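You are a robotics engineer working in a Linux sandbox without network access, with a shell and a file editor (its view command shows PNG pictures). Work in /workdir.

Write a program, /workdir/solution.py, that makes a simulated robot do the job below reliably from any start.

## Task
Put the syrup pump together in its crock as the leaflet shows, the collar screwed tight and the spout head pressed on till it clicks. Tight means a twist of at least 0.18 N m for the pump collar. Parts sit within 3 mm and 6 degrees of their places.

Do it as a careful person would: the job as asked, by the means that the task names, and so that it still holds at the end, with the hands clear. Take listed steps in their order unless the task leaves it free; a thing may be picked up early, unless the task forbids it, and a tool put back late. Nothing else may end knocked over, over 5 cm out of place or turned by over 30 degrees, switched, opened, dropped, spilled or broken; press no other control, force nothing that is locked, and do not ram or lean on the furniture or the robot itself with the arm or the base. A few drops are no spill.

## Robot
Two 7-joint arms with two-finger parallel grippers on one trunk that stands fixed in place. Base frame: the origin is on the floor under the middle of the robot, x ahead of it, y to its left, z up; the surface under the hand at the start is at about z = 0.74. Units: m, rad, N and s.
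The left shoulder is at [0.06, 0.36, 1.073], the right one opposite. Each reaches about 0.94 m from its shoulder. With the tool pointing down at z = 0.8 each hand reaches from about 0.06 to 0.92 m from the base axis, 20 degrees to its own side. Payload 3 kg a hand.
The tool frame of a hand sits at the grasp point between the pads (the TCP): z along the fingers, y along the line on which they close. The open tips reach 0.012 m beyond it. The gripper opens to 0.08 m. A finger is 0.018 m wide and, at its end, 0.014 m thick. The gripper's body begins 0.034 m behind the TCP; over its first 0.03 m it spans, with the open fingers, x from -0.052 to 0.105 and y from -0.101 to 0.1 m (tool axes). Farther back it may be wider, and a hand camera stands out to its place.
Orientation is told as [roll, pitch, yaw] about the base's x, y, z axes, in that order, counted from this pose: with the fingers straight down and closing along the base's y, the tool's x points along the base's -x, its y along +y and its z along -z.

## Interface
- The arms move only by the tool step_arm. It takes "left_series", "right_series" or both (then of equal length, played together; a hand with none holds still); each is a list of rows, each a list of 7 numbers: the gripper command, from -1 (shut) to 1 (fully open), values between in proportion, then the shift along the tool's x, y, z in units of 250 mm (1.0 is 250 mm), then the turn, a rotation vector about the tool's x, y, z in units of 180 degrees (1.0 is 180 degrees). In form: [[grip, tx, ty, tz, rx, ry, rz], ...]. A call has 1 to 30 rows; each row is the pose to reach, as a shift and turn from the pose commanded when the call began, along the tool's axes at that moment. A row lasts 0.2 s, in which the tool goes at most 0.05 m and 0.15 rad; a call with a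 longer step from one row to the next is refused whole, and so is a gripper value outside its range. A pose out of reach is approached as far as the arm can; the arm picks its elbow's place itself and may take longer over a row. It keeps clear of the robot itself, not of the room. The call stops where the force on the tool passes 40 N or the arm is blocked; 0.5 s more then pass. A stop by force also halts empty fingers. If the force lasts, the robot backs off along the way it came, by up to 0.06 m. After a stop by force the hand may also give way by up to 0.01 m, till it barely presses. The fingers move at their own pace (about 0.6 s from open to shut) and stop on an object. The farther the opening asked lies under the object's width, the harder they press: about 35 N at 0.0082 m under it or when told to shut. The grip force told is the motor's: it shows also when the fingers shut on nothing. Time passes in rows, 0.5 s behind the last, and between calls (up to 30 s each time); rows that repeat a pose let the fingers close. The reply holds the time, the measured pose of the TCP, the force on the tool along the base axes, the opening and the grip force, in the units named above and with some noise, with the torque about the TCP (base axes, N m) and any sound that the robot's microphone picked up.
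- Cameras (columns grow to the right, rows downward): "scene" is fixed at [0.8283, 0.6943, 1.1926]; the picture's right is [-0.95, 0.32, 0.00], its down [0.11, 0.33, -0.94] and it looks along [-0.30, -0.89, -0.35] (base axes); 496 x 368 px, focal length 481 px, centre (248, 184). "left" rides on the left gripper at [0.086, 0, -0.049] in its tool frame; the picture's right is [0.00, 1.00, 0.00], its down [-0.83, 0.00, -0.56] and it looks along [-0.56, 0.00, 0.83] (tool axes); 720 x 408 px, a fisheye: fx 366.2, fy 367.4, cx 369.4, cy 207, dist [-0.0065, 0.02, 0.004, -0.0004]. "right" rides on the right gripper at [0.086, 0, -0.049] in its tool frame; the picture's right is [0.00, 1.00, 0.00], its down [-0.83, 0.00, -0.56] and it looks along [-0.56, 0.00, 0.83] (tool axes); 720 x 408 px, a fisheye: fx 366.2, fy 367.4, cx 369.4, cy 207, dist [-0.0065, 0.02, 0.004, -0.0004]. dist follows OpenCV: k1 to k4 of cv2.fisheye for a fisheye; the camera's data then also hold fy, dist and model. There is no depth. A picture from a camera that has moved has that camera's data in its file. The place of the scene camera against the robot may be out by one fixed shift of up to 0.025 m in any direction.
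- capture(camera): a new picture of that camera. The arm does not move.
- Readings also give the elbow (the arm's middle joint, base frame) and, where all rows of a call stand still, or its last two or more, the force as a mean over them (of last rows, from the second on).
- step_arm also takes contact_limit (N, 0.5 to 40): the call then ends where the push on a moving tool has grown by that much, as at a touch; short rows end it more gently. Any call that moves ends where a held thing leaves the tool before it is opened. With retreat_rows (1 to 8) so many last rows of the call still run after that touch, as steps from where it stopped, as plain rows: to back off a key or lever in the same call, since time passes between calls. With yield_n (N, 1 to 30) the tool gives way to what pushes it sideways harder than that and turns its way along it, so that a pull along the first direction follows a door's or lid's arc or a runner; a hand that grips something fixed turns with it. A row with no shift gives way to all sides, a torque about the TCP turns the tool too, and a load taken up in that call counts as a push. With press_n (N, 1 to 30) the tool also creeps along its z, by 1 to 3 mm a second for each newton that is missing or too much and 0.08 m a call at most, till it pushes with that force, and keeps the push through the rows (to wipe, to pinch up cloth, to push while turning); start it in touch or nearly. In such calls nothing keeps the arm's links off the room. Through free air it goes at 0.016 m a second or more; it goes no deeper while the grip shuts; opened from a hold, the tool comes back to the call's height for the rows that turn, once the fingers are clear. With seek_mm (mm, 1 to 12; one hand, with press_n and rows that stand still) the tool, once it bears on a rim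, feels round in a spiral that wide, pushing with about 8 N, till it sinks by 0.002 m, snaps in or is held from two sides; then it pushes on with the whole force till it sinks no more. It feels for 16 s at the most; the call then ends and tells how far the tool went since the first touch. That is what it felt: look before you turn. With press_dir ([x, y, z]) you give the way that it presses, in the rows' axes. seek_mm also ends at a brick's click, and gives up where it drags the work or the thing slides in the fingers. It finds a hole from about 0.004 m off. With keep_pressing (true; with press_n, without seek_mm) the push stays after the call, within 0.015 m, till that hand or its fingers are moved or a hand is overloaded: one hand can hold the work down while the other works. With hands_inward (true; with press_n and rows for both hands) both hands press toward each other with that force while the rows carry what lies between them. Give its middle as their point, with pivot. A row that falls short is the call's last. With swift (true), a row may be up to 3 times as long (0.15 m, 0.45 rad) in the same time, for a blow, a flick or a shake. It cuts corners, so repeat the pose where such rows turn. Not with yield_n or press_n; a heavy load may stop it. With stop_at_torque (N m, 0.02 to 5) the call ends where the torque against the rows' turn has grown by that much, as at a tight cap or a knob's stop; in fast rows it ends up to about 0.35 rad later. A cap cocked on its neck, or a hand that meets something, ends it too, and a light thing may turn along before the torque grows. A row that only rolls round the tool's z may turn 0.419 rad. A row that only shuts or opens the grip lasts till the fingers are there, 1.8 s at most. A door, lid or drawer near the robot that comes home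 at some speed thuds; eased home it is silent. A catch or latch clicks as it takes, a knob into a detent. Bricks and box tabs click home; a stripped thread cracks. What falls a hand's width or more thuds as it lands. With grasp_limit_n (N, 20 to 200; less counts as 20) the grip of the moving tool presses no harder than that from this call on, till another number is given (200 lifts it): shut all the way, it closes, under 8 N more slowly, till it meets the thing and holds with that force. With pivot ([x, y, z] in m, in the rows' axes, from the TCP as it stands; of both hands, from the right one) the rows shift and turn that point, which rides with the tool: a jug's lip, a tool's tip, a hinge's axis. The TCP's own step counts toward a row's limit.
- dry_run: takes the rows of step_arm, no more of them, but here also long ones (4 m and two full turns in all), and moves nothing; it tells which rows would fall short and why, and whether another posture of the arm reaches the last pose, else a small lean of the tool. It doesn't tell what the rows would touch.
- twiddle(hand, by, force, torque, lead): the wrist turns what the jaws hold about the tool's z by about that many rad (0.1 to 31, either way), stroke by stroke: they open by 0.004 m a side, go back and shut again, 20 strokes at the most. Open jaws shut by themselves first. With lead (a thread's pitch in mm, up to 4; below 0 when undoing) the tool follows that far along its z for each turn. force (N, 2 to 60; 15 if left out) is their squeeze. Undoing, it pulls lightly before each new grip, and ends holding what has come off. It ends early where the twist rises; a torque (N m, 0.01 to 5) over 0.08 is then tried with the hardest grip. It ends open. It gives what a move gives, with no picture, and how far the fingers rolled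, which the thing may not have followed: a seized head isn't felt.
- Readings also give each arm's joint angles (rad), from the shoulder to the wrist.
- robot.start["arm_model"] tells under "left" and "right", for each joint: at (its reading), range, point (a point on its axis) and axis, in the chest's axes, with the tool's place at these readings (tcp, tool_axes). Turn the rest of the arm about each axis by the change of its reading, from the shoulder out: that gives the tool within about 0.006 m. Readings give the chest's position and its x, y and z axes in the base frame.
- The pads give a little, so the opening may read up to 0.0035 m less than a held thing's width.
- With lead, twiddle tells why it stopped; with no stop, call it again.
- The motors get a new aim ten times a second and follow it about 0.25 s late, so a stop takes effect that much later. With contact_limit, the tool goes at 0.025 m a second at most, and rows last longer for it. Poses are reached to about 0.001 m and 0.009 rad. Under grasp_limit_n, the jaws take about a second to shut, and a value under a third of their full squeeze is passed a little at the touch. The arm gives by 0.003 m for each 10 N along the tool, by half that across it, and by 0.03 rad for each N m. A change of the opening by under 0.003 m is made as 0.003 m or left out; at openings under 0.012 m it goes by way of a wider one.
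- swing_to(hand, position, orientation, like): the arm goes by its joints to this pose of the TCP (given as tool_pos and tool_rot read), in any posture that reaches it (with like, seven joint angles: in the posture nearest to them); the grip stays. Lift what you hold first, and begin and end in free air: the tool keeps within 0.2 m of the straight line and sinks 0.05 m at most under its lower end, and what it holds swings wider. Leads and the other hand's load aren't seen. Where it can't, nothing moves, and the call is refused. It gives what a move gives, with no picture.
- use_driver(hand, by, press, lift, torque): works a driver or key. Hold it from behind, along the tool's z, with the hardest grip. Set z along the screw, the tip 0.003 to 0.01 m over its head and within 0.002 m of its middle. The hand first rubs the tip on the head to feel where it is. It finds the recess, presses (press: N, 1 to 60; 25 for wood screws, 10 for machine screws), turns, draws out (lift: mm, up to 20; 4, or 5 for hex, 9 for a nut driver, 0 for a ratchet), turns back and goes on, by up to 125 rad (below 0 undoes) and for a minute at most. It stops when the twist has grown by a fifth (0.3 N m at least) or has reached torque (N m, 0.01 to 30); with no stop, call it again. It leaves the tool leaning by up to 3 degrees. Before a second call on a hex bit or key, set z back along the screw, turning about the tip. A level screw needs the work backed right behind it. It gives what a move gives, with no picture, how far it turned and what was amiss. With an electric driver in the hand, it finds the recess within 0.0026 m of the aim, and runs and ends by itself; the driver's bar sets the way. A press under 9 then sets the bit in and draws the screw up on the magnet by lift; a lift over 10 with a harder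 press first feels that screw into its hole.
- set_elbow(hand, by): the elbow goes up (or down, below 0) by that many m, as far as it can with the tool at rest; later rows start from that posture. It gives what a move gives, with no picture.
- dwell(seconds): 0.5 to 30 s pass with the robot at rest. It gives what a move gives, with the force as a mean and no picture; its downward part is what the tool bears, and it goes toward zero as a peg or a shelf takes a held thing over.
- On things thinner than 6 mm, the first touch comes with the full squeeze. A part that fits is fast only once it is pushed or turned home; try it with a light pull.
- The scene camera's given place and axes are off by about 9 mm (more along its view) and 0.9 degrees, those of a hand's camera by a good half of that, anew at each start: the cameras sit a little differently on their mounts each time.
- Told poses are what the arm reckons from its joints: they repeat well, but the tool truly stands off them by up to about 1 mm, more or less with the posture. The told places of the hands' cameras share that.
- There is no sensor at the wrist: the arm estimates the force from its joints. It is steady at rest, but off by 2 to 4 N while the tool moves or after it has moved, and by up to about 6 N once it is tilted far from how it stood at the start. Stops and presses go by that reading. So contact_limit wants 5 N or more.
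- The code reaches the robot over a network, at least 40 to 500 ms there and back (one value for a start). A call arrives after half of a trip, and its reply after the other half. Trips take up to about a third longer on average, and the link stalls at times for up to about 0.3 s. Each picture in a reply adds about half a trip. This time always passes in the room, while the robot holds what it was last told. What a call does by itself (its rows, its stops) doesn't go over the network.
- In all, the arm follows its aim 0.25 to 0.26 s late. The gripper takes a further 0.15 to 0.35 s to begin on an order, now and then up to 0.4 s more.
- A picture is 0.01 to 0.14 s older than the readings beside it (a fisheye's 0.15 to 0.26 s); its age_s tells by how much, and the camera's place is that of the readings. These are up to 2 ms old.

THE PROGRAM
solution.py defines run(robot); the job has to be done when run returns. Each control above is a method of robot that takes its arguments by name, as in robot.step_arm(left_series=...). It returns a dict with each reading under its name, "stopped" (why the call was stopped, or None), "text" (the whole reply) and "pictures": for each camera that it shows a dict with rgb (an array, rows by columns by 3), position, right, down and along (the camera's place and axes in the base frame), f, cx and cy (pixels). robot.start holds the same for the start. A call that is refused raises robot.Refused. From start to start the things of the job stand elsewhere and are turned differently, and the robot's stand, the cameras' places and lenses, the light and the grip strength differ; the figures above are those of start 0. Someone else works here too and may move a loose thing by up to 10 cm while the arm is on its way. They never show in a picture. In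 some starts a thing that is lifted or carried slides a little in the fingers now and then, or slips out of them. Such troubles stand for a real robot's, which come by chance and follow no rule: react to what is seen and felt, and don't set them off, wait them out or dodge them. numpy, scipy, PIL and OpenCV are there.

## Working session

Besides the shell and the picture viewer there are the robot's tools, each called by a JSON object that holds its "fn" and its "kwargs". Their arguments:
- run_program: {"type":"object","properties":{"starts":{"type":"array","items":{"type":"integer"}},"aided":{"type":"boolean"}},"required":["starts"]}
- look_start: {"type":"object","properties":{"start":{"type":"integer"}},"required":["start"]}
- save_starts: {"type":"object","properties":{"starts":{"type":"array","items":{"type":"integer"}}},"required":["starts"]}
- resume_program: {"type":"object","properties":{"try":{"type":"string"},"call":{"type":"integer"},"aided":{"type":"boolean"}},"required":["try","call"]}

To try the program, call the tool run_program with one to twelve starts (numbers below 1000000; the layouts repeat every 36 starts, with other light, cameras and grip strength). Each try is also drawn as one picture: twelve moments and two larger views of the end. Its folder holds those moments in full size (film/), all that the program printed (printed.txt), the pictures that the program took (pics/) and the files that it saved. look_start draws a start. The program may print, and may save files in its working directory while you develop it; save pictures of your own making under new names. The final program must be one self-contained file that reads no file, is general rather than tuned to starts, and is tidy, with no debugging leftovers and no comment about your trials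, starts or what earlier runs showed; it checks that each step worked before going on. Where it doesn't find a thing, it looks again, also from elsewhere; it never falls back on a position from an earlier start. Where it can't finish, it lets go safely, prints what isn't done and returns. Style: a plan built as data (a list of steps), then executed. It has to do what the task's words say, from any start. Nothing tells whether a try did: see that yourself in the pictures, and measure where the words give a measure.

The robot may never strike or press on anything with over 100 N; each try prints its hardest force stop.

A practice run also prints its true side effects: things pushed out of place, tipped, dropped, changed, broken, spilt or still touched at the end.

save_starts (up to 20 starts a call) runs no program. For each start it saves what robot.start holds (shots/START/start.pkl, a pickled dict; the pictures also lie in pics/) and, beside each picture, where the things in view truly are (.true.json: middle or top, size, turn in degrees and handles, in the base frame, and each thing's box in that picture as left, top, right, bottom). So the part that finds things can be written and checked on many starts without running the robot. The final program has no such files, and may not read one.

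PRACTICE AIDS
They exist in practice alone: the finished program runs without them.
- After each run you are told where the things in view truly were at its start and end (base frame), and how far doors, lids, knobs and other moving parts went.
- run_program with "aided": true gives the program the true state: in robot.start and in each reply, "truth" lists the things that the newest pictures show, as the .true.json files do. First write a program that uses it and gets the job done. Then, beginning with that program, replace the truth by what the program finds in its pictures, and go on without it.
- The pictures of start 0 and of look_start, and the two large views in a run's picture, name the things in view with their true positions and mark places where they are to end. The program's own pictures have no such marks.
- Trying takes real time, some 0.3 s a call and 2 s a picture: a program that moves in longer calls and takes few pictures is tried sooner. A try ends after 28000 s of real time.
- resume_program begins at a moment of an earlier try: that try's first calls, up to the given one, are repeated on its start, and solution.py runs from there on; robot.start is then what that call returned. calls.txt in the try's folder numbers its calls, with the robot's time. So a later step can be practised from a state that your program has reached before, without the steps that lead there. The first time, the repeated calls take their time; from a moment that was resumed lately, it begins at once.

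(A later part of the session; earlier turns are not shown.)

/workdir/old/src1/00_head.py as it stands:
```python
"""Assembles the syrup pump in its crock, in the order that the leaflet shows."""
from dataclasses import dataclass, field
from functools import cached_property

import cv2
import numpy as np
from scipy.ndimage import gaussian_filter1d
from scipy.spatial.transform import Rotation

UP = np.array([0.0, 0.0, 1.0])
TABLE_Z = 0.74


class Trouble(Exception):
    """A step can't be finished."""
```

```bash
cd /workdir; ls; ls dev src; wc -l src/*.py; ls runs | tail -5; cat dev/b.sh dev/mk.sh
```

```text
__pycache__
dev
old
pics
runs
shots
solution.py
src
src_bak1
src_bak2
src_bak3
src_bak4
start0
tab.py
tab.txt
dev:
b.sh
cam.py
census.py
dsheet.py
ed.py
f0.py
f1.py
f2.py
f3.py
g1.py
hook.py
lay.py
lg.sh
m1.py
mk.sh
mounts.pkl
off.py
r1.py
r2.py
s1.py
sh.py
shapes.py
sheet.py
sift.py
slips.py
st.py
sub.py
t1.py
t10.py
t11.py
t12.py
t13.py
t14.py
t15.py
t16.py
t17.py
t18.py
t19.py
t2.py
t20.py
t21.py
t22.py
t23.py
t24.py
t25.py
t26.py
t27.py
t28.py
t3.py
t4.py
t5.py
t6.py
t7.py
t8.py
t9.py
true.py
v.py
v2.py
v3.py
v4.py
x1.py
x10.py
x11.py
x12.py
x13.py
x14.py
x15.py
x16.py
x17.py
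x2.py
x3.py
x4.py
x5.py
x6.py
x7.py
x8.py
x9.py

src:
00_head.py
05_frames.py
10_arm.py
20_space.py
30_view.py
40_shape.py
50_parts.py
55_find.py
57_room.py
60_plan.py
65_grasp.py
70_scene.py
80_job.py
   18 src/00_head.py
   54 src/05_frames.py
  214 src/10_arm.py
   65 src/20_space.py
  109 src/30_view.py
  220 src/40_shape.py
   78 src/50_parts.py
  183 src/55_find.py
   87 src/57_room.py
   38 src/60_plan.py
  157 src/65_grasp.py
  259 src/70_scene.py
  376 src/80_job.py
 1858 total
069_start21
069_start25
069_start30
070_start12
070_start30
#!/bin/bash
cd /workdir; dev/mk.sh src/*.py dev/hook.py "$@"
#!/bin/bash
cd /workdir; python3 - "$@" <<'P'
import sys
open('solution.py','w').write('\n\n'.join(open(f).read() for f in sys.argv[1:]))
P
python3 -m py_compile solution.py
```

```bash
cd /workdir; cat src/00_head.py src/05_frames.py src/10_arm.py src/20_space.py
```

```text
"""Assembles the syrup pump in its crock, in the order that the leaflet shows."""
from copy import copy
from dataclasses import dataclass, replace
from functools import cached_property, lru_cache

import cv2
import numpy as np
from numpy.linalg import inv, norm
from scipy import ndimage
from scipy.spatial import Delaunay, cKDTree
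from scipy.spatial.transform import Rotation

UP = np.array([0.0, 0.0, 1.0])
TABLE_Z = 0.74


class Trouble(Exception):
    """Something didn't go as planned."""
# ---------------------------------------------------------------- frames


def frame_of(shift=(0, 0, 0), turn=(0, 0, 0)):
    """A frame is a 4 x 4 matrix; turn is a rotation vector."""
    frame = np.eye(4)
    frame[:3, :3] = cv2.Rodrigues(np.array(turn, float))[0]
    frame[:3, 3] = shift
    return frame


def frame_with(origin, axes):
    return frame_of(origin, Rotation.from_matrix(np.transpose(axes)).as_rotvec())


def hand_frame(point, yaw=0.0, pitch=0.0, roll=0.0):
    """The tool frame at a point. Without angles the fingers point down and the camera is on the near side."""
    return frame_with(point, Rotation.from_euler("xyz", [roll, pitch, yaw]).apply(np.diag([-1.0, 1.0, -1.0])))


def raised(frame, by):
    return frame_of(by * UP) @ frame


def carry(frame, points):
    return points @ frame[:3, :3].T + frame[:3, 3]


def difference(start, end):
    """The shift, in base axes, and the turn, in the start's axes, that lead from one frame to the other."""
    return end[:3, 3] - start[:3, 3], Rotation.from_matrix(start[:3, :3].T @ end[:3, :3]).as_rotvec()


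def line(start, end, step):
    """Up to 30 frames, about step apart, that lead straight from one frame to the other."""
    shift, turn = difference(start, end)
    count = int(min(30, np.ceil(max(norm(shift) / step, norm(turn) / 0.12, 1))))
    return np.array([frame_of(share * shift) @ start @ frame_of(turn=share * turn) for share in np.arange(1, count + 1) / count])


def unit(vectors):
    return vectors / (norm(vectors, axis=-1, keepdims=True) + 1e-12)


def wrap(angle):
    return (angle + np.pi) % (2 * np.pi) - np.pi


def bearing(vector):
    return np.arctan2(vector[1], vector[0])


def ramp(values, zero, one):
    return np.clip((values - zero) / (one - zero), 0, 1)
# ---------------------------------------------------------------- arms

TRAVEL_Z = 1.10
PARKED = np.array([0.38, 0.5, TRAVEL_Z + 0.02])  # for the left hand
STRAIGHT_ELBOW = 0.45
EASY_POSTURE = (0.0, 0.3, 0.0, 1.6, 0.0, 1.3, 0.0)
TOUCH = 6.0
FELL_SHORT = "it fell short"
SLIPPED = "left the tool"


class Chain:
    """An arm's joints. The third is kept at zero, which keeps the elbow up."""

    def __init__(self, model, chest):
        self.at = np.array(model["at"])
        self.low, self.high = np.array(model["range"]).T
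        self.low[3] = STRAIGHT_ELBOW
        self.points = carry(chest, np.array(model["point"]))
        self.axes = unit(np.array(model["axis"])) @ chest[:3, :3].T
        self.outward = np.sign(self.points[0, 1])
        self.tool = chest @ frame_with(model["tcp"], model["tool_axes"])

    def place(self, angles):
        """For each row of angles: the joints' points, their axes, and the tool frame."""
        moved, joint = np.tile(np.eye(4), (2, len(angles), 1, 1))
        points, axes = [], []
        for point, axis, turns in zip(self.points, self.axes, (angles - self.at).T):
            points.append(moved[:, :3, :3] @ point + moved[:, :3, 3])
            axes.append(moved[:, :3, :3] @ axis)
            joint[:, :3, :3] = Rotation.from_rotvec(turns[:, None] * axis).as_matrix()
            joint[:, :3, 3] = point - joint[:, :3, :3] @ point
            moved = moved @ joint
        return np.stack(points, 1), np.stack(axes, 1), moved @ self.tool

    def forearm(self, angles):
        """For each row of angles: the corners of the forearm's middle line, which bends round the wrist's inner side."""
        points, axes, _ = self.place(angles)
        wrist = points[:, 5]
        knuckle = points[:, 6] + axes[:, 6] * ((wrist - points[:, 6]) * axes[:, 6]).sum(1, keepdims=True)
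        bend, root = wrist - 0.076 * self.outward * axes[:, 5], wrist + 0.25 * self.outward * axes[:, 4]
        return np.stack([knuckle, wrist, bend, root, points[:, 3]], 1)

    def solve(self, frames, like=EASY_POSTURE):
        """For each tool frame: the joint angles, and how far the tightest of them is from its end (-1 if out of reach)."""
        angles = np.broadcast_to(like, (len(frames), 7)) * [1, 1, 0, 1, 1, 1, 0]
        for _ in range(16):
            points, axes, tool = self.place(angles)
            miss = np.hstack([frames[:, :3, 3] - tool[:, :3, 3], 0.3 * (frames[:, :3, 2] - tool[:, :3, 2])])
            slopes = np.dstack([np.cross(axes, tool[:, None, :3, 3] - points), 0.3 * np.cross(axes, tool[:, None, :3, 2])])
            slopes[:, [2, 6]] = 0
            change = np.linalg.solve(slopes @ slopes.transpose(0, 2, 1) + 1e-4 * np.eye(7), slopes @ miss[..., None])[..., 0]
            angles = np.clip(angles + 0.5 * change / np.maximum(np.abs(change).max(1, keepdims=True), 0.5), self.low, self.high)
        now, wanted = tool[:, :3, 0], frames[:, :3, 0]
        roll = np.arctan2((np.cross(now, wanted) * axes[:, 6]).sum(1), (now * wanted).sum(1))
        middle = (self.low[6] + self.high[6]) / 2
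        angles[:, 6] = middle + wrap(roll - middle)
        slack = np.minimum(angles - self.low, self.high - angles).min(1)
        return angles, np.where(norm(miss, axis=1) < 0.001, slack, -1.0)


class Link:
    """Calls the robot and keeps its newest readings."""

    def __init__(self, robot):
        self.robot = robot
        self.readings = dict(robot.start)

    def call(self, control, **arguments):
        reply = getattr(self.robot, control)(**arguments)
        self.readings.update(reply)
        return reply


class Arm:
    """Moves one hand to tool frames given in the base frame."""

    def __init__(self, link, side):
        self.link, self.side = link, side
        chest = frame_with(link.readings["chest position"], link.readings["chest axes"])
        self.chain = Chain(link.readings["arm_model"][side], chest)
        self.shoulder, self.outward = self.chain.points[0], self.chain.outward
        self.grip = 1.0
        self.mount = np.eye(4)  # where the camera truly sits, from where it is told to

    def read(self, name):
        return np.array(self.link.readings[f"{self.side}_{name}"], float)

    @property
    def frame(self):
        return hand_frame(self.read("tool_pos"), *self.read("tool_rot")[::-1])

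    @property
    def opening(self):
        return float(self.read("opening"))

    def play(self, steps, **options):
        """Plays shifts and turns along the tool's axes, one pair a row."""
        rows = [[self.grip, *map(float, np.divide(shift, 0.25)), *map(float, np.divide(turn, np.pi))] for shift, turn in steps]
        return self.link.call("step_arm", **{f"{self.side}_series": rows}, **options)

    def hold(self, rows=2, **options):
        return self.play([(np.zeros(3), np.zeros(3))] * rows, **options)

    def jaws(self, width, rows=2, **options):
        self.grip = float(np.clip(width / 0.04 - 1, -1, 1))
        return self.hold(rows, **options)

    def visit(self, frames, **options):
        """Goes through the frames, one a row. Returns why it didn't get to the last, or None."""
        start = self.frame
        moves = [difference(start, frame) for frame in frames]
        stopped = self.play([(shift @ start[:3, :3], turn) for shift, turn in moves], **options)["stopped"]
        shift, turn = difference(self.frame, frames[-1])
        return stopped or (FELL_SHORT if norm(shift) > 0.008 or norm(turn) > 0.06 else None)

    def move(self, goal, step=0.01, **options):
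        return self.visit(line(self.frame, goal, step), **options)

    def check(self, stopped):
        if stopped:
            raise Trouble(f"the {self.side} arm stopped: {stopped}")

    def follow(self, frames):
        for first in range(0, len(frames), 30):
            part = frames[first:first + 30]
            stopped = self.visit(part)
            self.check(self.move(part[-1]) if stopped == FELL_SHORT else stopped)

    def go(self, goal, step=0.01):
        """Goes straight to the goal, by default so slowly that a bump stays well under 100 N."""
        self.follow(line(self.frame, goal, step))

    def creep(self, goal):
        """Goes to a goal nearby with care; friction in the joints makes the repeats necessary."""
        for _ in range(3):
            self.go(goal)
            if norm(difference(self.frame, goal)[0]) < 0.0003:
                break

    def feel(self, goal, near=0.002, force=TOUCH):
        """Goes toward the goal till it is that near or something is in the way, and returns how far is left."""
        left, progress = norm(difference(self.frame, goal)[0]), np.inf
        while left > near and progress > 0.0025:
            shift = difference(self.frame, goal)[0]
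            stopped = self.move(frame_of(shift * (min(0.06 / left, 1) - 1)) @ goal, step=0.002, contact_limit=force)
            self.check(SLIPPED in (stopped or "") and stopped)
            progress = left - norm(difference(self.frame, goal)[0])
            left -= progress
        return left

    def press(self, force, rows=8):
        return self.hold(rows, press_n=force, press_dir=(-UP @ self.frame[:3, :3]).tolist())

    def let_go(self, width):
        self.move(raised(self.frame, 0.001))
        self.jaws(width, 3)
        self.move(self.frame @ frame_of(-0.015 * UP), step=0.005)
        self.go(raised(self.frame, 0.045))

    def nearest_in_reach(self, frame, like=EASY_POSTURE):
        """The frame, shifted toward the shoulder or away from it as far as it has to be, and the joint angles for it."""
        inward = unit((self.shoulder - frame[:3, 3]) * [1, 1, 0])
        frames = np.array([frame_of(by * inward) @ frame for by in sorted(0.01 * np.arange(-12, 40), key=abs)])
        angles, slack = self.chain.solve(frames, like)
        best = np.minimum(slack, 0.35).argmax()
        return frames[best], angles[best]

    def overhead(self, frame, like):
        return self.nearest_in_reach(raised(frame, max(TRAVEL_Z - frame[2, 3], 0)), like)

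    def rise(self):
        if self.frame[2, 3] < TRAVEL_Z - 0.03:
            self.go(self.overhead(self.frame, self.read("joint angles"))[0], step=0.035)

    def arc(self, start, end, like):
        """Tool frames, one a row, and their forearms, on a level way along which the joints turn evenly."""
        now = self.read("joint angles")
        first, last = self.chain.solve(start[None], now)[0][0], self.chain.solve(end[None], like)[0][0]
        first[6] = now[6] + wrap(first[6] - now[6])
        angles = np.linspace(first, last, 300)
        frames = self.chain.place(angles)[2]
        frames[:, 2, 3] = np.linspace(start[2, 3], end[2, 3], len(frames))
        frames[-1] = end
        moves = [difference(*pair) for pair in zip(frames, frames[1:])]
        time = np.cumsum([0] + [max(norm(shift) / 0.04, norm(turn) / 0.12) for shift, turn in moves])
        rows = np.minimum(np.searchsorted(time, np.linspace(0, time[-1], int(time[-1]) + 2)[1:]), len(frames) - 1)
        rows[-1] = len(frames) - 1
        return frames[rows], self.chain.forearm(angles[rows])

    def swing(self, goal, like=EASY_POSTURE):
        """Rises, and swings over the things on the table till it is over the goal."""
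        self.rise()
        above, angles = self.overhead(goal, like)
        roll_pitch_yaw = Rotation.from_matrix(above[:3, :3] @ hand_frame(np.zeros(3))[:3, :3]).as_euler("xyz")
        try:
            self.check(self.link.call("swing_to", hand=self.side, position=above[:3, 3].tolist(),
                                      orientation=roll_pitch_yaw.tolist(), like=angles.tolist())["stopped"])
        except self.link.robot.Refused:
            note("swing refused")
            self.follow(self.arc(self.frame, above, angles)[0])

    def park(self):
        place = PARKED * [1, self.outward, 1]
        if norm(self.frame[:3, 3] - place) > 0.03:
            self.swing(hand_frame(place))

    def clear_of_other(self, points):
        """Whether the hand can work at these points while the other one is parked."""
        return norm(points[..., :2] - PARKED[:2] * [1, -self.outward], axis=-1) > 0.32

    def facing(self, point):
        """The yaw at which the wrist is near the middle of its range when the hand is over the point."""
        return bearing(point - self.shoulder) - 0.5 * self.outward
# ---------------------------------------------------------------- room for the hand

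# The hand without its fingers, as boxes in the tool frame: (x0, x1, y0, y1, z0, z1).
HAND_BOXES = [
    (-0.020, 0.020, -0.090, 0.090, -0.112, -0.034),  # body
    (-0.016, 0.016, -0.103, 0.103, -0.112, -0.038),  # its ends
    (-0.052, -0.020, -0.014, 0.014, -0.090, -0.041),  # box on its back
    (0.074, 0.099, -0.014, 0.014, -0.084, -0.049),  # camera
    (0.050, 0.110, -0.014, 0.014, -0.092, -0.064),  # its rear and its stalk
    (0.020, 0.050, -0.007, 0.007, -0.102, -0.079),
    (-0.046, 0.046, -0.046, 0.046, -0.280, -0.100),  # wrist
    (-0.028, 0.028, -0.096, 0.096, -0.155, -0.110),  # its handle, on either side
]
LENS = np.array([0.086, 0.0, -0.049])
ARM_RADIUS = 0.054
GRAZING, HITTING = 1.8, 20.0  # on the scale of crowding


def hand_boxes(opening):
    half = opening / 2
    fingers = [(-0.009, 0.009, half, half + 0.015, -0.008, 0.012), (-0.011, 0.011, half + 0.004, half + 0.027, -0.034, -0.008)]
    fingers += [(x0, x1, -y1, -y0, z0, z1) for x0, x1, y0, y1, z0, z1 in fingers]
    return np.array(HAND_BOXES + fingers).reshape(-1, 3, 2)


def headroom(frames, boxes):
    """How far the lowest of these boxes of the hand is over the table."""
    return frames[..., 2, 3] + (boxes * frames[..., None, 2, :3, None]).min(-1).sum(-1).min(-1) - TABLE_Z


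def hand_gaps(frame, opening, points):
    """Each point's distance from the hand; below zero inside it."""
    boxes, local = hand_boxes(opening), carry(inv(frame), points)
    result = np.ones(len(points))
    near = (np.abs(local[:, :2]) < 0.14).all(1) & (local[:, 2] < 0.04)
    outside = np.maximum(boxes[:, :, 0] - local[near, None], local[near, None] - boxes[:, :, 1])
    result[near] = (norm(np.maximum(outside, 0), axis=2) + np.minimum(outside.max(2), 0)).min(1)
    return result


def gaps(frame, forearm, opening, points):
    """Each point's distance from hand and forearm."""
    result = hand_gaps(frame, opening, points)
    high = points[:, 2] > forearm[:, 2].min() - ARM_RADIUS - 0.03
    limbs, offsets = np.diff(forearm, axis=0), points[high, None] - forearm[:-1]
    along = np.clip((offsets * limbs).sum(2) / (limbs ** 2).sum(1), 0, 1)
    result[high] = np.minimum(result[high], norm(offsets - along[..., None] * limbs, axis=2).min(1) - ARM_RADIUS)
    return result


def columns(points):
    """The points, thinned, with the room under them filled: the hand comes from above."""
    filled = np.vstack([points - depth * UP for depth in np.arange(0, 0.3, 0.03)])
    filled = filled[filled[:, 2] > TABLE_Z + 0.002]
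    return filled[np.unique((filled / [0.004, 0.004, 0.008]).astype(int), axis=0, return_index=True)[1]]


def crowding(frame, forearm, opening, solid, clutter, margin=0.0):
    """Zero with room to spare; it grows fast as the arm comes close to something and into it.

    Solid points are exact; clutter has some stray points, so it counts by their number.
    """
    least = min(gaps(frame, forearm, opening, solid).min(initial=1), headroom(frame, hand_boxes(opening)[:len(HAND_BOXES)]))
    near = np.maximum(gaps(frame, forearm, opening, clutter) - margin, -0.002)
    return 2.5 * np.exp((margin - least) / 0.003) + 0.3 * np.exp(-near / 0.003).sum()
```

```bash
cd /workdir; cat src/80_job.py
```

```text
# ---------------------------------------------------------------- the job

ATTEMPTS = 12
NUDGES = np.vstack([np.zeros(3), circle(6)[[0, 2, 4, 1, 3, 5]]])
TIGHT_TORQUE = 0.4  # well over the 0.18 N m asked for, as the arm feels a twist only roughly


def seen_in_hand(view, body):
    """The held body where the view shows it: it may have slid or tipped between the fingers."""
    def fitted(guess):
        held = inv(view.hand) @ guess.frame
        spread = np.array([0.0002, 0.0001, 0.0001, 0.002, 0.003])
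        return fit_edges([view], lambda n: body.at(view.hand @ frame_of(n[:3], (*n[3:], 0)) @ held), spread, (5, 3, 2, 2))

    near, near_share = fitted(body)
    far, far_share = fitted(slide_to_edges([view], body.moved(-0.012 * UP), [UP], 0.013))
    note("in hand", near_share, (near.foot - body.foot) * 1e3, np.degrees(difference(body.frame, near.frame)[1]), far_share, (far.foot - body.foot) * 1e3)
    return far if far_share > max(0.35, near_share + 0.1) else near


def sits_right(step, seat, part, above=0.0):
    """Whether the part is in its place, or on its axis and up to so far above it."""
    shift = part.top - part.at(seat).top
    return norm(shift - np.clip(shift[2], 0, above) * UP) < 0.0027 and part.tilt < 0.09


class Job:
    def __init__(self, robot):
        self.link = Link(robot)
        self.scene = Scene(self.link)
        self.mishaps = Trouble, robot.Refused
        self.to_do = list(PLAN)
        self.calibrated = False
        self.carried = None  # the grasp on a part that may still be put back
        self.failed = []  # the tool frames in which the present part couldn't be taken
        self.may_slide = [CROCK, BLOCK]

    def hover(self, grasp):
        """Brings the open hand over the place where it is to grip, and returns that place."""
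        taking = grasp.start @ inv(grasp.held)
        self.scene.swing(grasp.arm, taking, grasp.taking_posture)
        grasp.arm.jaws(grasp.step.gape)
        grasp.arm.go(raised(taking, HOVER))
        return taking

    def slide(self, kind, grasp):
        """Grips a heavy thing, takes most of its weight, and slides it to the grasp's end."""
        arm, taking, end = grasp.arm, self.hover(grasp), grasp.end @ inv(grasp.held)
        if arm.feel(taking) > 0.003:
            raise Trouble(f"something is in the hand's way at the {kind.name}")
        arm.creep(taking)
        arm.jaws(0, 4, grasp_limit_n=grasp.step.squeeze)
        self.check_hold(grasp)
        self.may_slide.remove(kind)
        arm.follow(np.vstack([line(raised(taking, 0.004), raised(end, 0.004), 0.002), [end]]))
        arm.let_go(grasp.step.gape)

    def make_room(self, step, cost):
        """Slides the crock or the block aside if that makes the step's grasp cost less than this. Returns whether it did."""
        scene, options = self.scene, []
        for kind in self.may_slide:
            for ways, after in scene.ways_to_make_room(kind) if kind is CROCK or kind in scene.stands else []:
                grasp = after.grasp_for(step, self.failed)
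                slide = grasp and grasp.cost < cost and scene.choose([ways], scene.obstacles(kind))
                note("room", kind.name, ways.ends[0][:3, 3] - ways.starts[0][:3, 3], grasp and grasp.cost, slide and slide.cost)
                if slide and slide.crowding < GRAZING:
                    options.append((grasp.cost + 0.3 * slide.cost, kind, slide, after))
        if options:
            _, kind, slide, after = min(options, key=lambda option: option[0])
            self.slide(kind, slide)
            scene.crock, scene.stands, self.failed = after.crock, after.stands, []
        return bool(options)

    def take(self, grasp):
        scene, step, arm = self.scene, grasp.step, grasp.arm
        kind = step.kind
        scene.loose[kind] = scene.loose[kind].at(grasp.start)
        self.failed.append(self.hover(grasp))
        arm.feel(raised(scene.confirm(arm, kind) @ inv(grasp.held), 0.035))
        taking = scene.confirm(arm, kind) @ inv(grasp.held)
        arm.creep(raised(taking, 0.035))
        if arm.feel(taking) > 0.003:
            raise Trouble(f"something is in the hand's way at the {kind.name}")
        arm.creep(taking)
        part = scene.loose.pop(kind)
        if kind is SEAL and on_post(part):
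            self.ease_off_post(arm, taking)
        arm.jaws(0, 4, grasp_limit_n=step.squeeze)
        self.check_hold(grasp)
        if step.finish != "lay aside" and kind is not SEAL:
            was = part
            part = settle([scene.look(arm)], kind, part, 0.002)
            note("gripped", kind.name, (part.foot - was.foot) @ arm.frame[:3, :3] * 1e3, truth=(kind, part))
        grasp.start, grasp.held = part.frame, inv(arm.frame) @ part.frame
        self.carried = grasp
        self.failed.pop()

    def ease_off_post(self, arm, taking):
        """The seal is gripped only when it is squashed, which its post prevents. Jaws that stop half way ease it onto the post's top."""
        arm.jaws(0.031, 4, grasp_limit_n=ACROSS.squeeze)
        if arm.move(raised(taking, 0.0051), step=0.0003):
            arm.move(raised(taking, 0.0051), step=0.0003)

    def check_hold(self, grasp):
        grasp.arm.hold(3)
        note("holds", grasp.step.kind.name, grasp.arm.opening, truth=(grasp.step.kind, None))
        if not grasp.step.widths[0] <= grasp.arm.opening <= grasp.step.widths[1]:
            raise Trouble(f"the fingers don't hold the {grasp.step.kind.name}")

    def release(self, grasp):
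        """Lets go of the part. A seal that is held by its wall is wiped flat, or it might stay hanging on a finger."""
        arm, gape, self.carried = grasp.arm, grasp.step.gape, None
        if grasp.step.kind is SEAL and arm.opening < BY_WALL.widths[1]:
            arm.feel(raised(arm.frame, 0.0025 - headroom(arm.frame, hand_boxes(0))), 0.001, 8)
            gape, down = BY_WALL.gape, arm.frame
            arm.jaws(gape, 3)
            arm.visit([down @ frame_of((0, 0.015 * way, 0)) for way in (1, 1, 1, 0, -1, -1, -1, 0, 0)])
        arm.let_go(gape)

    def carry(self, grasp, goal, posture):
        """Carries the held part to over this frame of it."""
        load = Body(grasp.step.kind.solids, grasp.held).surface()
        grasp.arm.go(raised(grasp.arm.frame, 0.02), step=0.003)
        self.scene.carry_over(grasp.arm, load, goal @ inv(grasp.held), posture)

    def put_down(self, grasp, goal, posture):
        """Sets the held part down in this frame of it, and lets go."""
        arm, down = grasp.arm, goal @ inv(grasp.held)
        if norm(arm.frame[:3, 3] - down[:3, 3]) > 0.025:
            self.carry(grasp, raised(goal, 0.06), posture)
            arm.go(raised(down, 0.04))
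        arm.feel(down, 0.001)
        self.release(grasp)

    def aim(self, step, grasp, within):
        """Looks at the crock and the held part, and returns the tool frame that brings the part to its seat."""
        view = self.scene.look(grasp.arm)
        part = Body(step.kind.solids, view.hand @ grasp.held)
        if step.kind is not SEAL:  # which is squashed out of shape
            part = seen_in_hand(view, part)
            grasp.held = inv(view.hand) @ part.frame
        note("held", step.kind.name, truth=(step.kind, part))
        if len(self.scene.crock.outline(view, (part,))[0]) > 60:
            self.scene.track_crock([view], within, (part,))
        return frame_of(self.scene.seat(step)[:3, 3] - grasp.end[:3, 3]) @ grasp.end @ inv(grasp.held)

    def lower(self, step, grasp):
        """Brings the held part over its seat and lowers it in, feeling for the way where it catches."""
        scene, arm = self.scene, grasp.arm
        entry = scene.crock.surface()[:, 2].max() - scene.seat(step)[2, 3]
        self.carry(grasp, raised(grasp.end, entry + 0.025 - step.short), grasp.putting_posture)
        self.check_hold(grasp)
        home = self.aim(step, grasp, 0.008)
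        beyond = 0 if step.finish == "drop in" else 0.004
        for reach in (0.0013, 0.0026):
            arm.go(raised(home, entry + 0.02))
            home = self.aim(step, grasp, 0.004)
            for nudge in reach * NUDGES:
                goal = frame_of(nudge) @ home
                arm.creep(raised(goal, min(arm.frame[2, 3] - home[2, 3], entry) + 0.004))
                left = arm.feel(raised(goal, step.short - beyond), beyond + 0.0015, step.push) - beyond
                note("lowered", step.kind.name, left * 1e3, (arm.frame - home)[:2, 3] * 1e3, truth=(step.kind, None))
                self.check_hold(grasp)
                if left < 0.003:
                    self.carried = None
                    return
        raise Trouble(f"the {step.kind.name} doesn't go in")

    def click_on(self, arm):
        for force in (10, 20, 25, 30, 30):
            reply = arm.press(force, 10)
            note("press", force, arm.frame[:3, 3], reply.get("heard"))
            if reply.get("heard"):
                return
        raise Trouble("the spout head doesn't click")

    def place(self, step):
        """Brings the part from the table to its seat, by way of a free spot if it has to be set up first."""
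        scene, kind = self.scene, step.kind
        if kind is SPOUT:
            scene.read_label()
        for _ in range(4):
            if kind not in scene.loose:
                raise Trouble(f"the {kind.name} is not to be seen")
            grasp = scene.grasp_for(step, self.failed)
            if grasp and grasp.crowding > GRAZING and self.make_room(step, grasp.cost - 1):
                raise Trouble(f"room had to be made at the {kind.name}")
            if not grasp or grasp.crowding > HITTING:
                raise Trouble(f"the {kind.name} is out of reach")
            note("grasp", kind.name, grasp.step.finish, grasp.arm.side, grasp.cost, grasp.crowding, *[np.degrees(np.arccos(min(1, -(f @ inv(grasp.held))[2, 2]))) for f in (grasp.start, grasp.end)])
            self.take(grasp)
            if grasp.step.finish != "lay aside":
                self.lower(step, grasp)
                if step.finish == "click on":
                    self.click_on(grasp.arm)
                self.release(grasp)
                return
            self.put_down(grasp, grasp.end, grasp.putting_posture)
            scene.examine(kind, grasp.end[:3, 3])
        raise Trouble(f"the {kind.name} doesn't stay upright")

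    def reach_over(self, step, tips, width):
        """Brings an upright hand over the seated part. Returns its arm and the frame with the fingertips at this height on the part."""
        scene = self.scene
        arm = scene.nearest_arm(scene.crock.foot)

        def frame():
            return hand_frame(scene.seat(step)[:3, 3] + (tips + 0.012) * UP, arm.facing(scene.crock.foot))

        view = scene.look_from(arm, raised(frame(), 0.035))
        scene.track_crock([view], 0.008, (Body(step.kind.solids, scene.seat(step)),))
        arm.jaws(width)
        arm.creep(raised(frame(), 0.02))
        return arm, frame()

    def centre(self, step):
        """Closes the jaws to the seal's width just over the neck's rim, from two sides in turn, which nudges it into its recess."""
        arm, rim = self.reach_over(step, 0.004, step.gape)
        for turn in (-np.pi / 4, np.pi / 4):
            around = rim @ frame_of(turn=turn * UP)
            arm.go(raised(around, 0.015))
            if arm.feel(around) < 0.003:
                arm.creep(around)
                arm.jaws(0.04, 3)
                arm.jaws(step.gape, 3)
            arm.go(raised(around, 0.02))

    def push_home(self, step):
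        arm, flange = self.reach_over(step, 0.112, 0.03)
        arm.feel(raised(flange, -0.004))
        arm.press(15)
        note("pushed", (arm.frame - flange)[2, 3] * 1e3, truth=(step.kind, None))
        arm.go(raised(flange, 0.04))

    def is_tight(self, arm):
        """Twists what is between the jaws slowly, while pressing the crock onto the table so that it doesn't turn along."""
        arm.jaws(0, 4, grasp_limit_n=200)
        for rows in (30, 20):
            arm.press(28)
            stroke = [(np.zeros(3), 0.02 * (row + 1) * UP) for row in range(rows)]
            stopped = arm.play(stroke, press_n=28, stop_at_torque=TIGHT_TORQUE)["stopped"]
            note("tight", stopped, arm.read("moment"), truth=(COLLAR, None))
            if "torque" not in (stopped or ""):
                return False
        return True

    def screw_tight(self, step, part):
        above = part.foot[2] - self.scene.seat(step)[2, 3]
        arm, grip = self.reach_over(step, above + step.tips, step.gape)
        if arm.feel(grip) > 0.003:
            raise Trouble("something is in the hand's way at the collar")
        for _ in range(18):
            arm.creep(grip)
            reply = self.link.call("twiddle", hand=arm.side, by=3.0, force=30, torque=0.08, lead=3)
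            note("twiddle", reply["fingers rolled"], reply["stopped"], arm.frame[:3, 3], truth=(COLLAR, None))
            sunk = 0.003 * reply["fingers rolled"] / (2 * np.pi)
            grip, above = raised(grip, -np.clip(above, 0, sunk)), above - sunk
            if reply["stopped"]:
                if self.is_tight(arm):
                    arm.let_go(step.gape)
                    return
                arm.move(raised(arm.frame, 0.001))
                arm.jaws(step.gape, 3)
        raise Trouble("the collar doesn't get tight")

    def turn_by_cap(self, step, angle):
        """Turns the spout head on its stem, holding it above its tube."""
        arm, grip = self.reach_over(step, 0.0245, step.gape)
        start, end = (grip @ frame_of(turn=half * UP) for half in (angle / 2, -angle / 2))
        arm.go(raised(start, 0.02))
        if arm.feel(start) > 0.003:
            raise Trouble("something is in the hand's way at the spout head")
        arm.creep(start)
        arm.jaws(0, 4, grasp_limit_n=step.squeeze)
        arm.move(end, stop_at_torque=TIGHT_TORQUE)
        arm.let_go(step.gape)

    def fit(self, step, part):
        """Does a step of the plan; part is given if it is on its seat already."""
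        scene = self.scene
        if not part:
            self.place(step)
        if step.finish == "centre":
            self.centre(step)
        if step.finish == "push home":
            self.push_home(step)
        if step.finish == "screw tight":
            part = part or scene.on_seat(step)
            if not part or not sits_right(step, scene.seat(step), part, step.short + 0.001):
                raise Trouble("the collar doesn't sit on the neck")
            self.screw_tight(step, part)
        part = scene.on_seat(step)
        if not part or not sits_right(step, scene.seat(step), part):
            raise Trouble(f"the {step.kind.name} is not in its place")
        off_label = difference(part.frame, scene.seat(step))[1][2]
        if step.kind is SPOUT and abs(off_label) > 0.07:
            self.turn_by_cap(step, off_label)
            raise Trouble("the spout head had to be turned to the label")
        if step.finish != "drop in":
            scene.join(step.kind, part)

    def free_hands(self):
        """Sets down what a hand still holds, and takes the hands away."""
        grasp, self.carried = self.carried, None
        try:
            if grasp:
                grasp.arm.hold(3)
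            if grasp and grasp.arm.opening > 0.002:
                aside = grasp.step.finish == "lay aside"
                self.put_down(grasp, *((grasp.end, grasp.putting_posture) if aside else (grasp.start, grasp.taking_posture)))
        except self.mishaps as mishap:
            print(f"Setting down failed: {mishap}.")
        for arm in sorted(self.scene.arms, key=lambda arm: (arm.frame[2, 3] > TRAVEL_Z - 0.03, -abs(arm.frame[1, 3]))):
            if arm.frame[2, 3] < TRAVEL_Z - 0.03:
                arm.let_go(arm.opening + (0.016 if arm.grip == -1 else 0))
            arm.park()

    def first_look(self):
        scene = self.scene
        scene.find_crock()
        scene.survey([step.kind for step in PLAN], [view for arm in scene.arms[::-1] for view in scene.calibrate(arm)])
        self.calibrated = True

    def locate(self, step, views):
        """Returns the step's part if it is on its seat; if it is found elsewhere, it waits as loose."""
        scene = self.scene
        part = scene.on_seat(step)
        if part and sits_right(step, scene.seat(step), part, step.short + 0.001 if step.finish in ("push home", "screw tight") else 0):
            scene.loose.pop(step.kind, None)
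            return part
        if part:
            scene.loose[step.kind] = part
        elif not scene.track_down(step.kind, views):
            scene.track_down(step.kind, [view for arm in scene.arms for view in scene.sweep(arm, WIDE_SWEEP)])
        return None

    def look_again(self):
        """Finds everything anew after a mishap, which may have undone the step before. Returns the next part if it is on its seat."""
        scene, step, done = self.scene, self.to_do[0], PLAN[:-len(self.to_do)]
        scene.find_crock()
        views = [view for arm in scene.arms[::-1] for view in scene.sweep(arm)]
        scene.survey([step.kind for step in self.to_do], views)
        part = self.locate(step, views)
        if done and done[-1].finish != "drop in" and step.kind in scene.loose and scene.loose[step.kind].foot[2] < TABLE_Z + 0.03:
            scene.take_off(done[-1].kind)
            before = self.locate(done[-1], views)
            if before:
                scene.join(done[-1].kind, before)
            else:
                self.to_do.insert(0, done[-1])
        return part

    def work(self):
        for _ in range(ATTEMPTS):
            try:
                self.free_hands()
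                part = self.look_again() if self.calibrated else self.first_look()
                while self.to_do:
                    self.fit(self.to_do[0], part)
                    self.to_do, self.failed, part = self.to_do[1:], [], None
                break
            except self.mishaps as mishap:
                note("TROUBLE", mishap, truth=(self.to_do[0].kind, None))
        self.free_hands()


def run(robot):
    job = Job(robot)
    try:
        job.work()
    except job.mishaps as mishap:
        print(f"Stopped: {mishap}.")
    if job.to_do:
        print(f"Not done: {', '.join(step.kind.name for step in job.to_do)}.")
    else:
        print("The pump is put together, the collar is tight and the spout head has clicked.")
```

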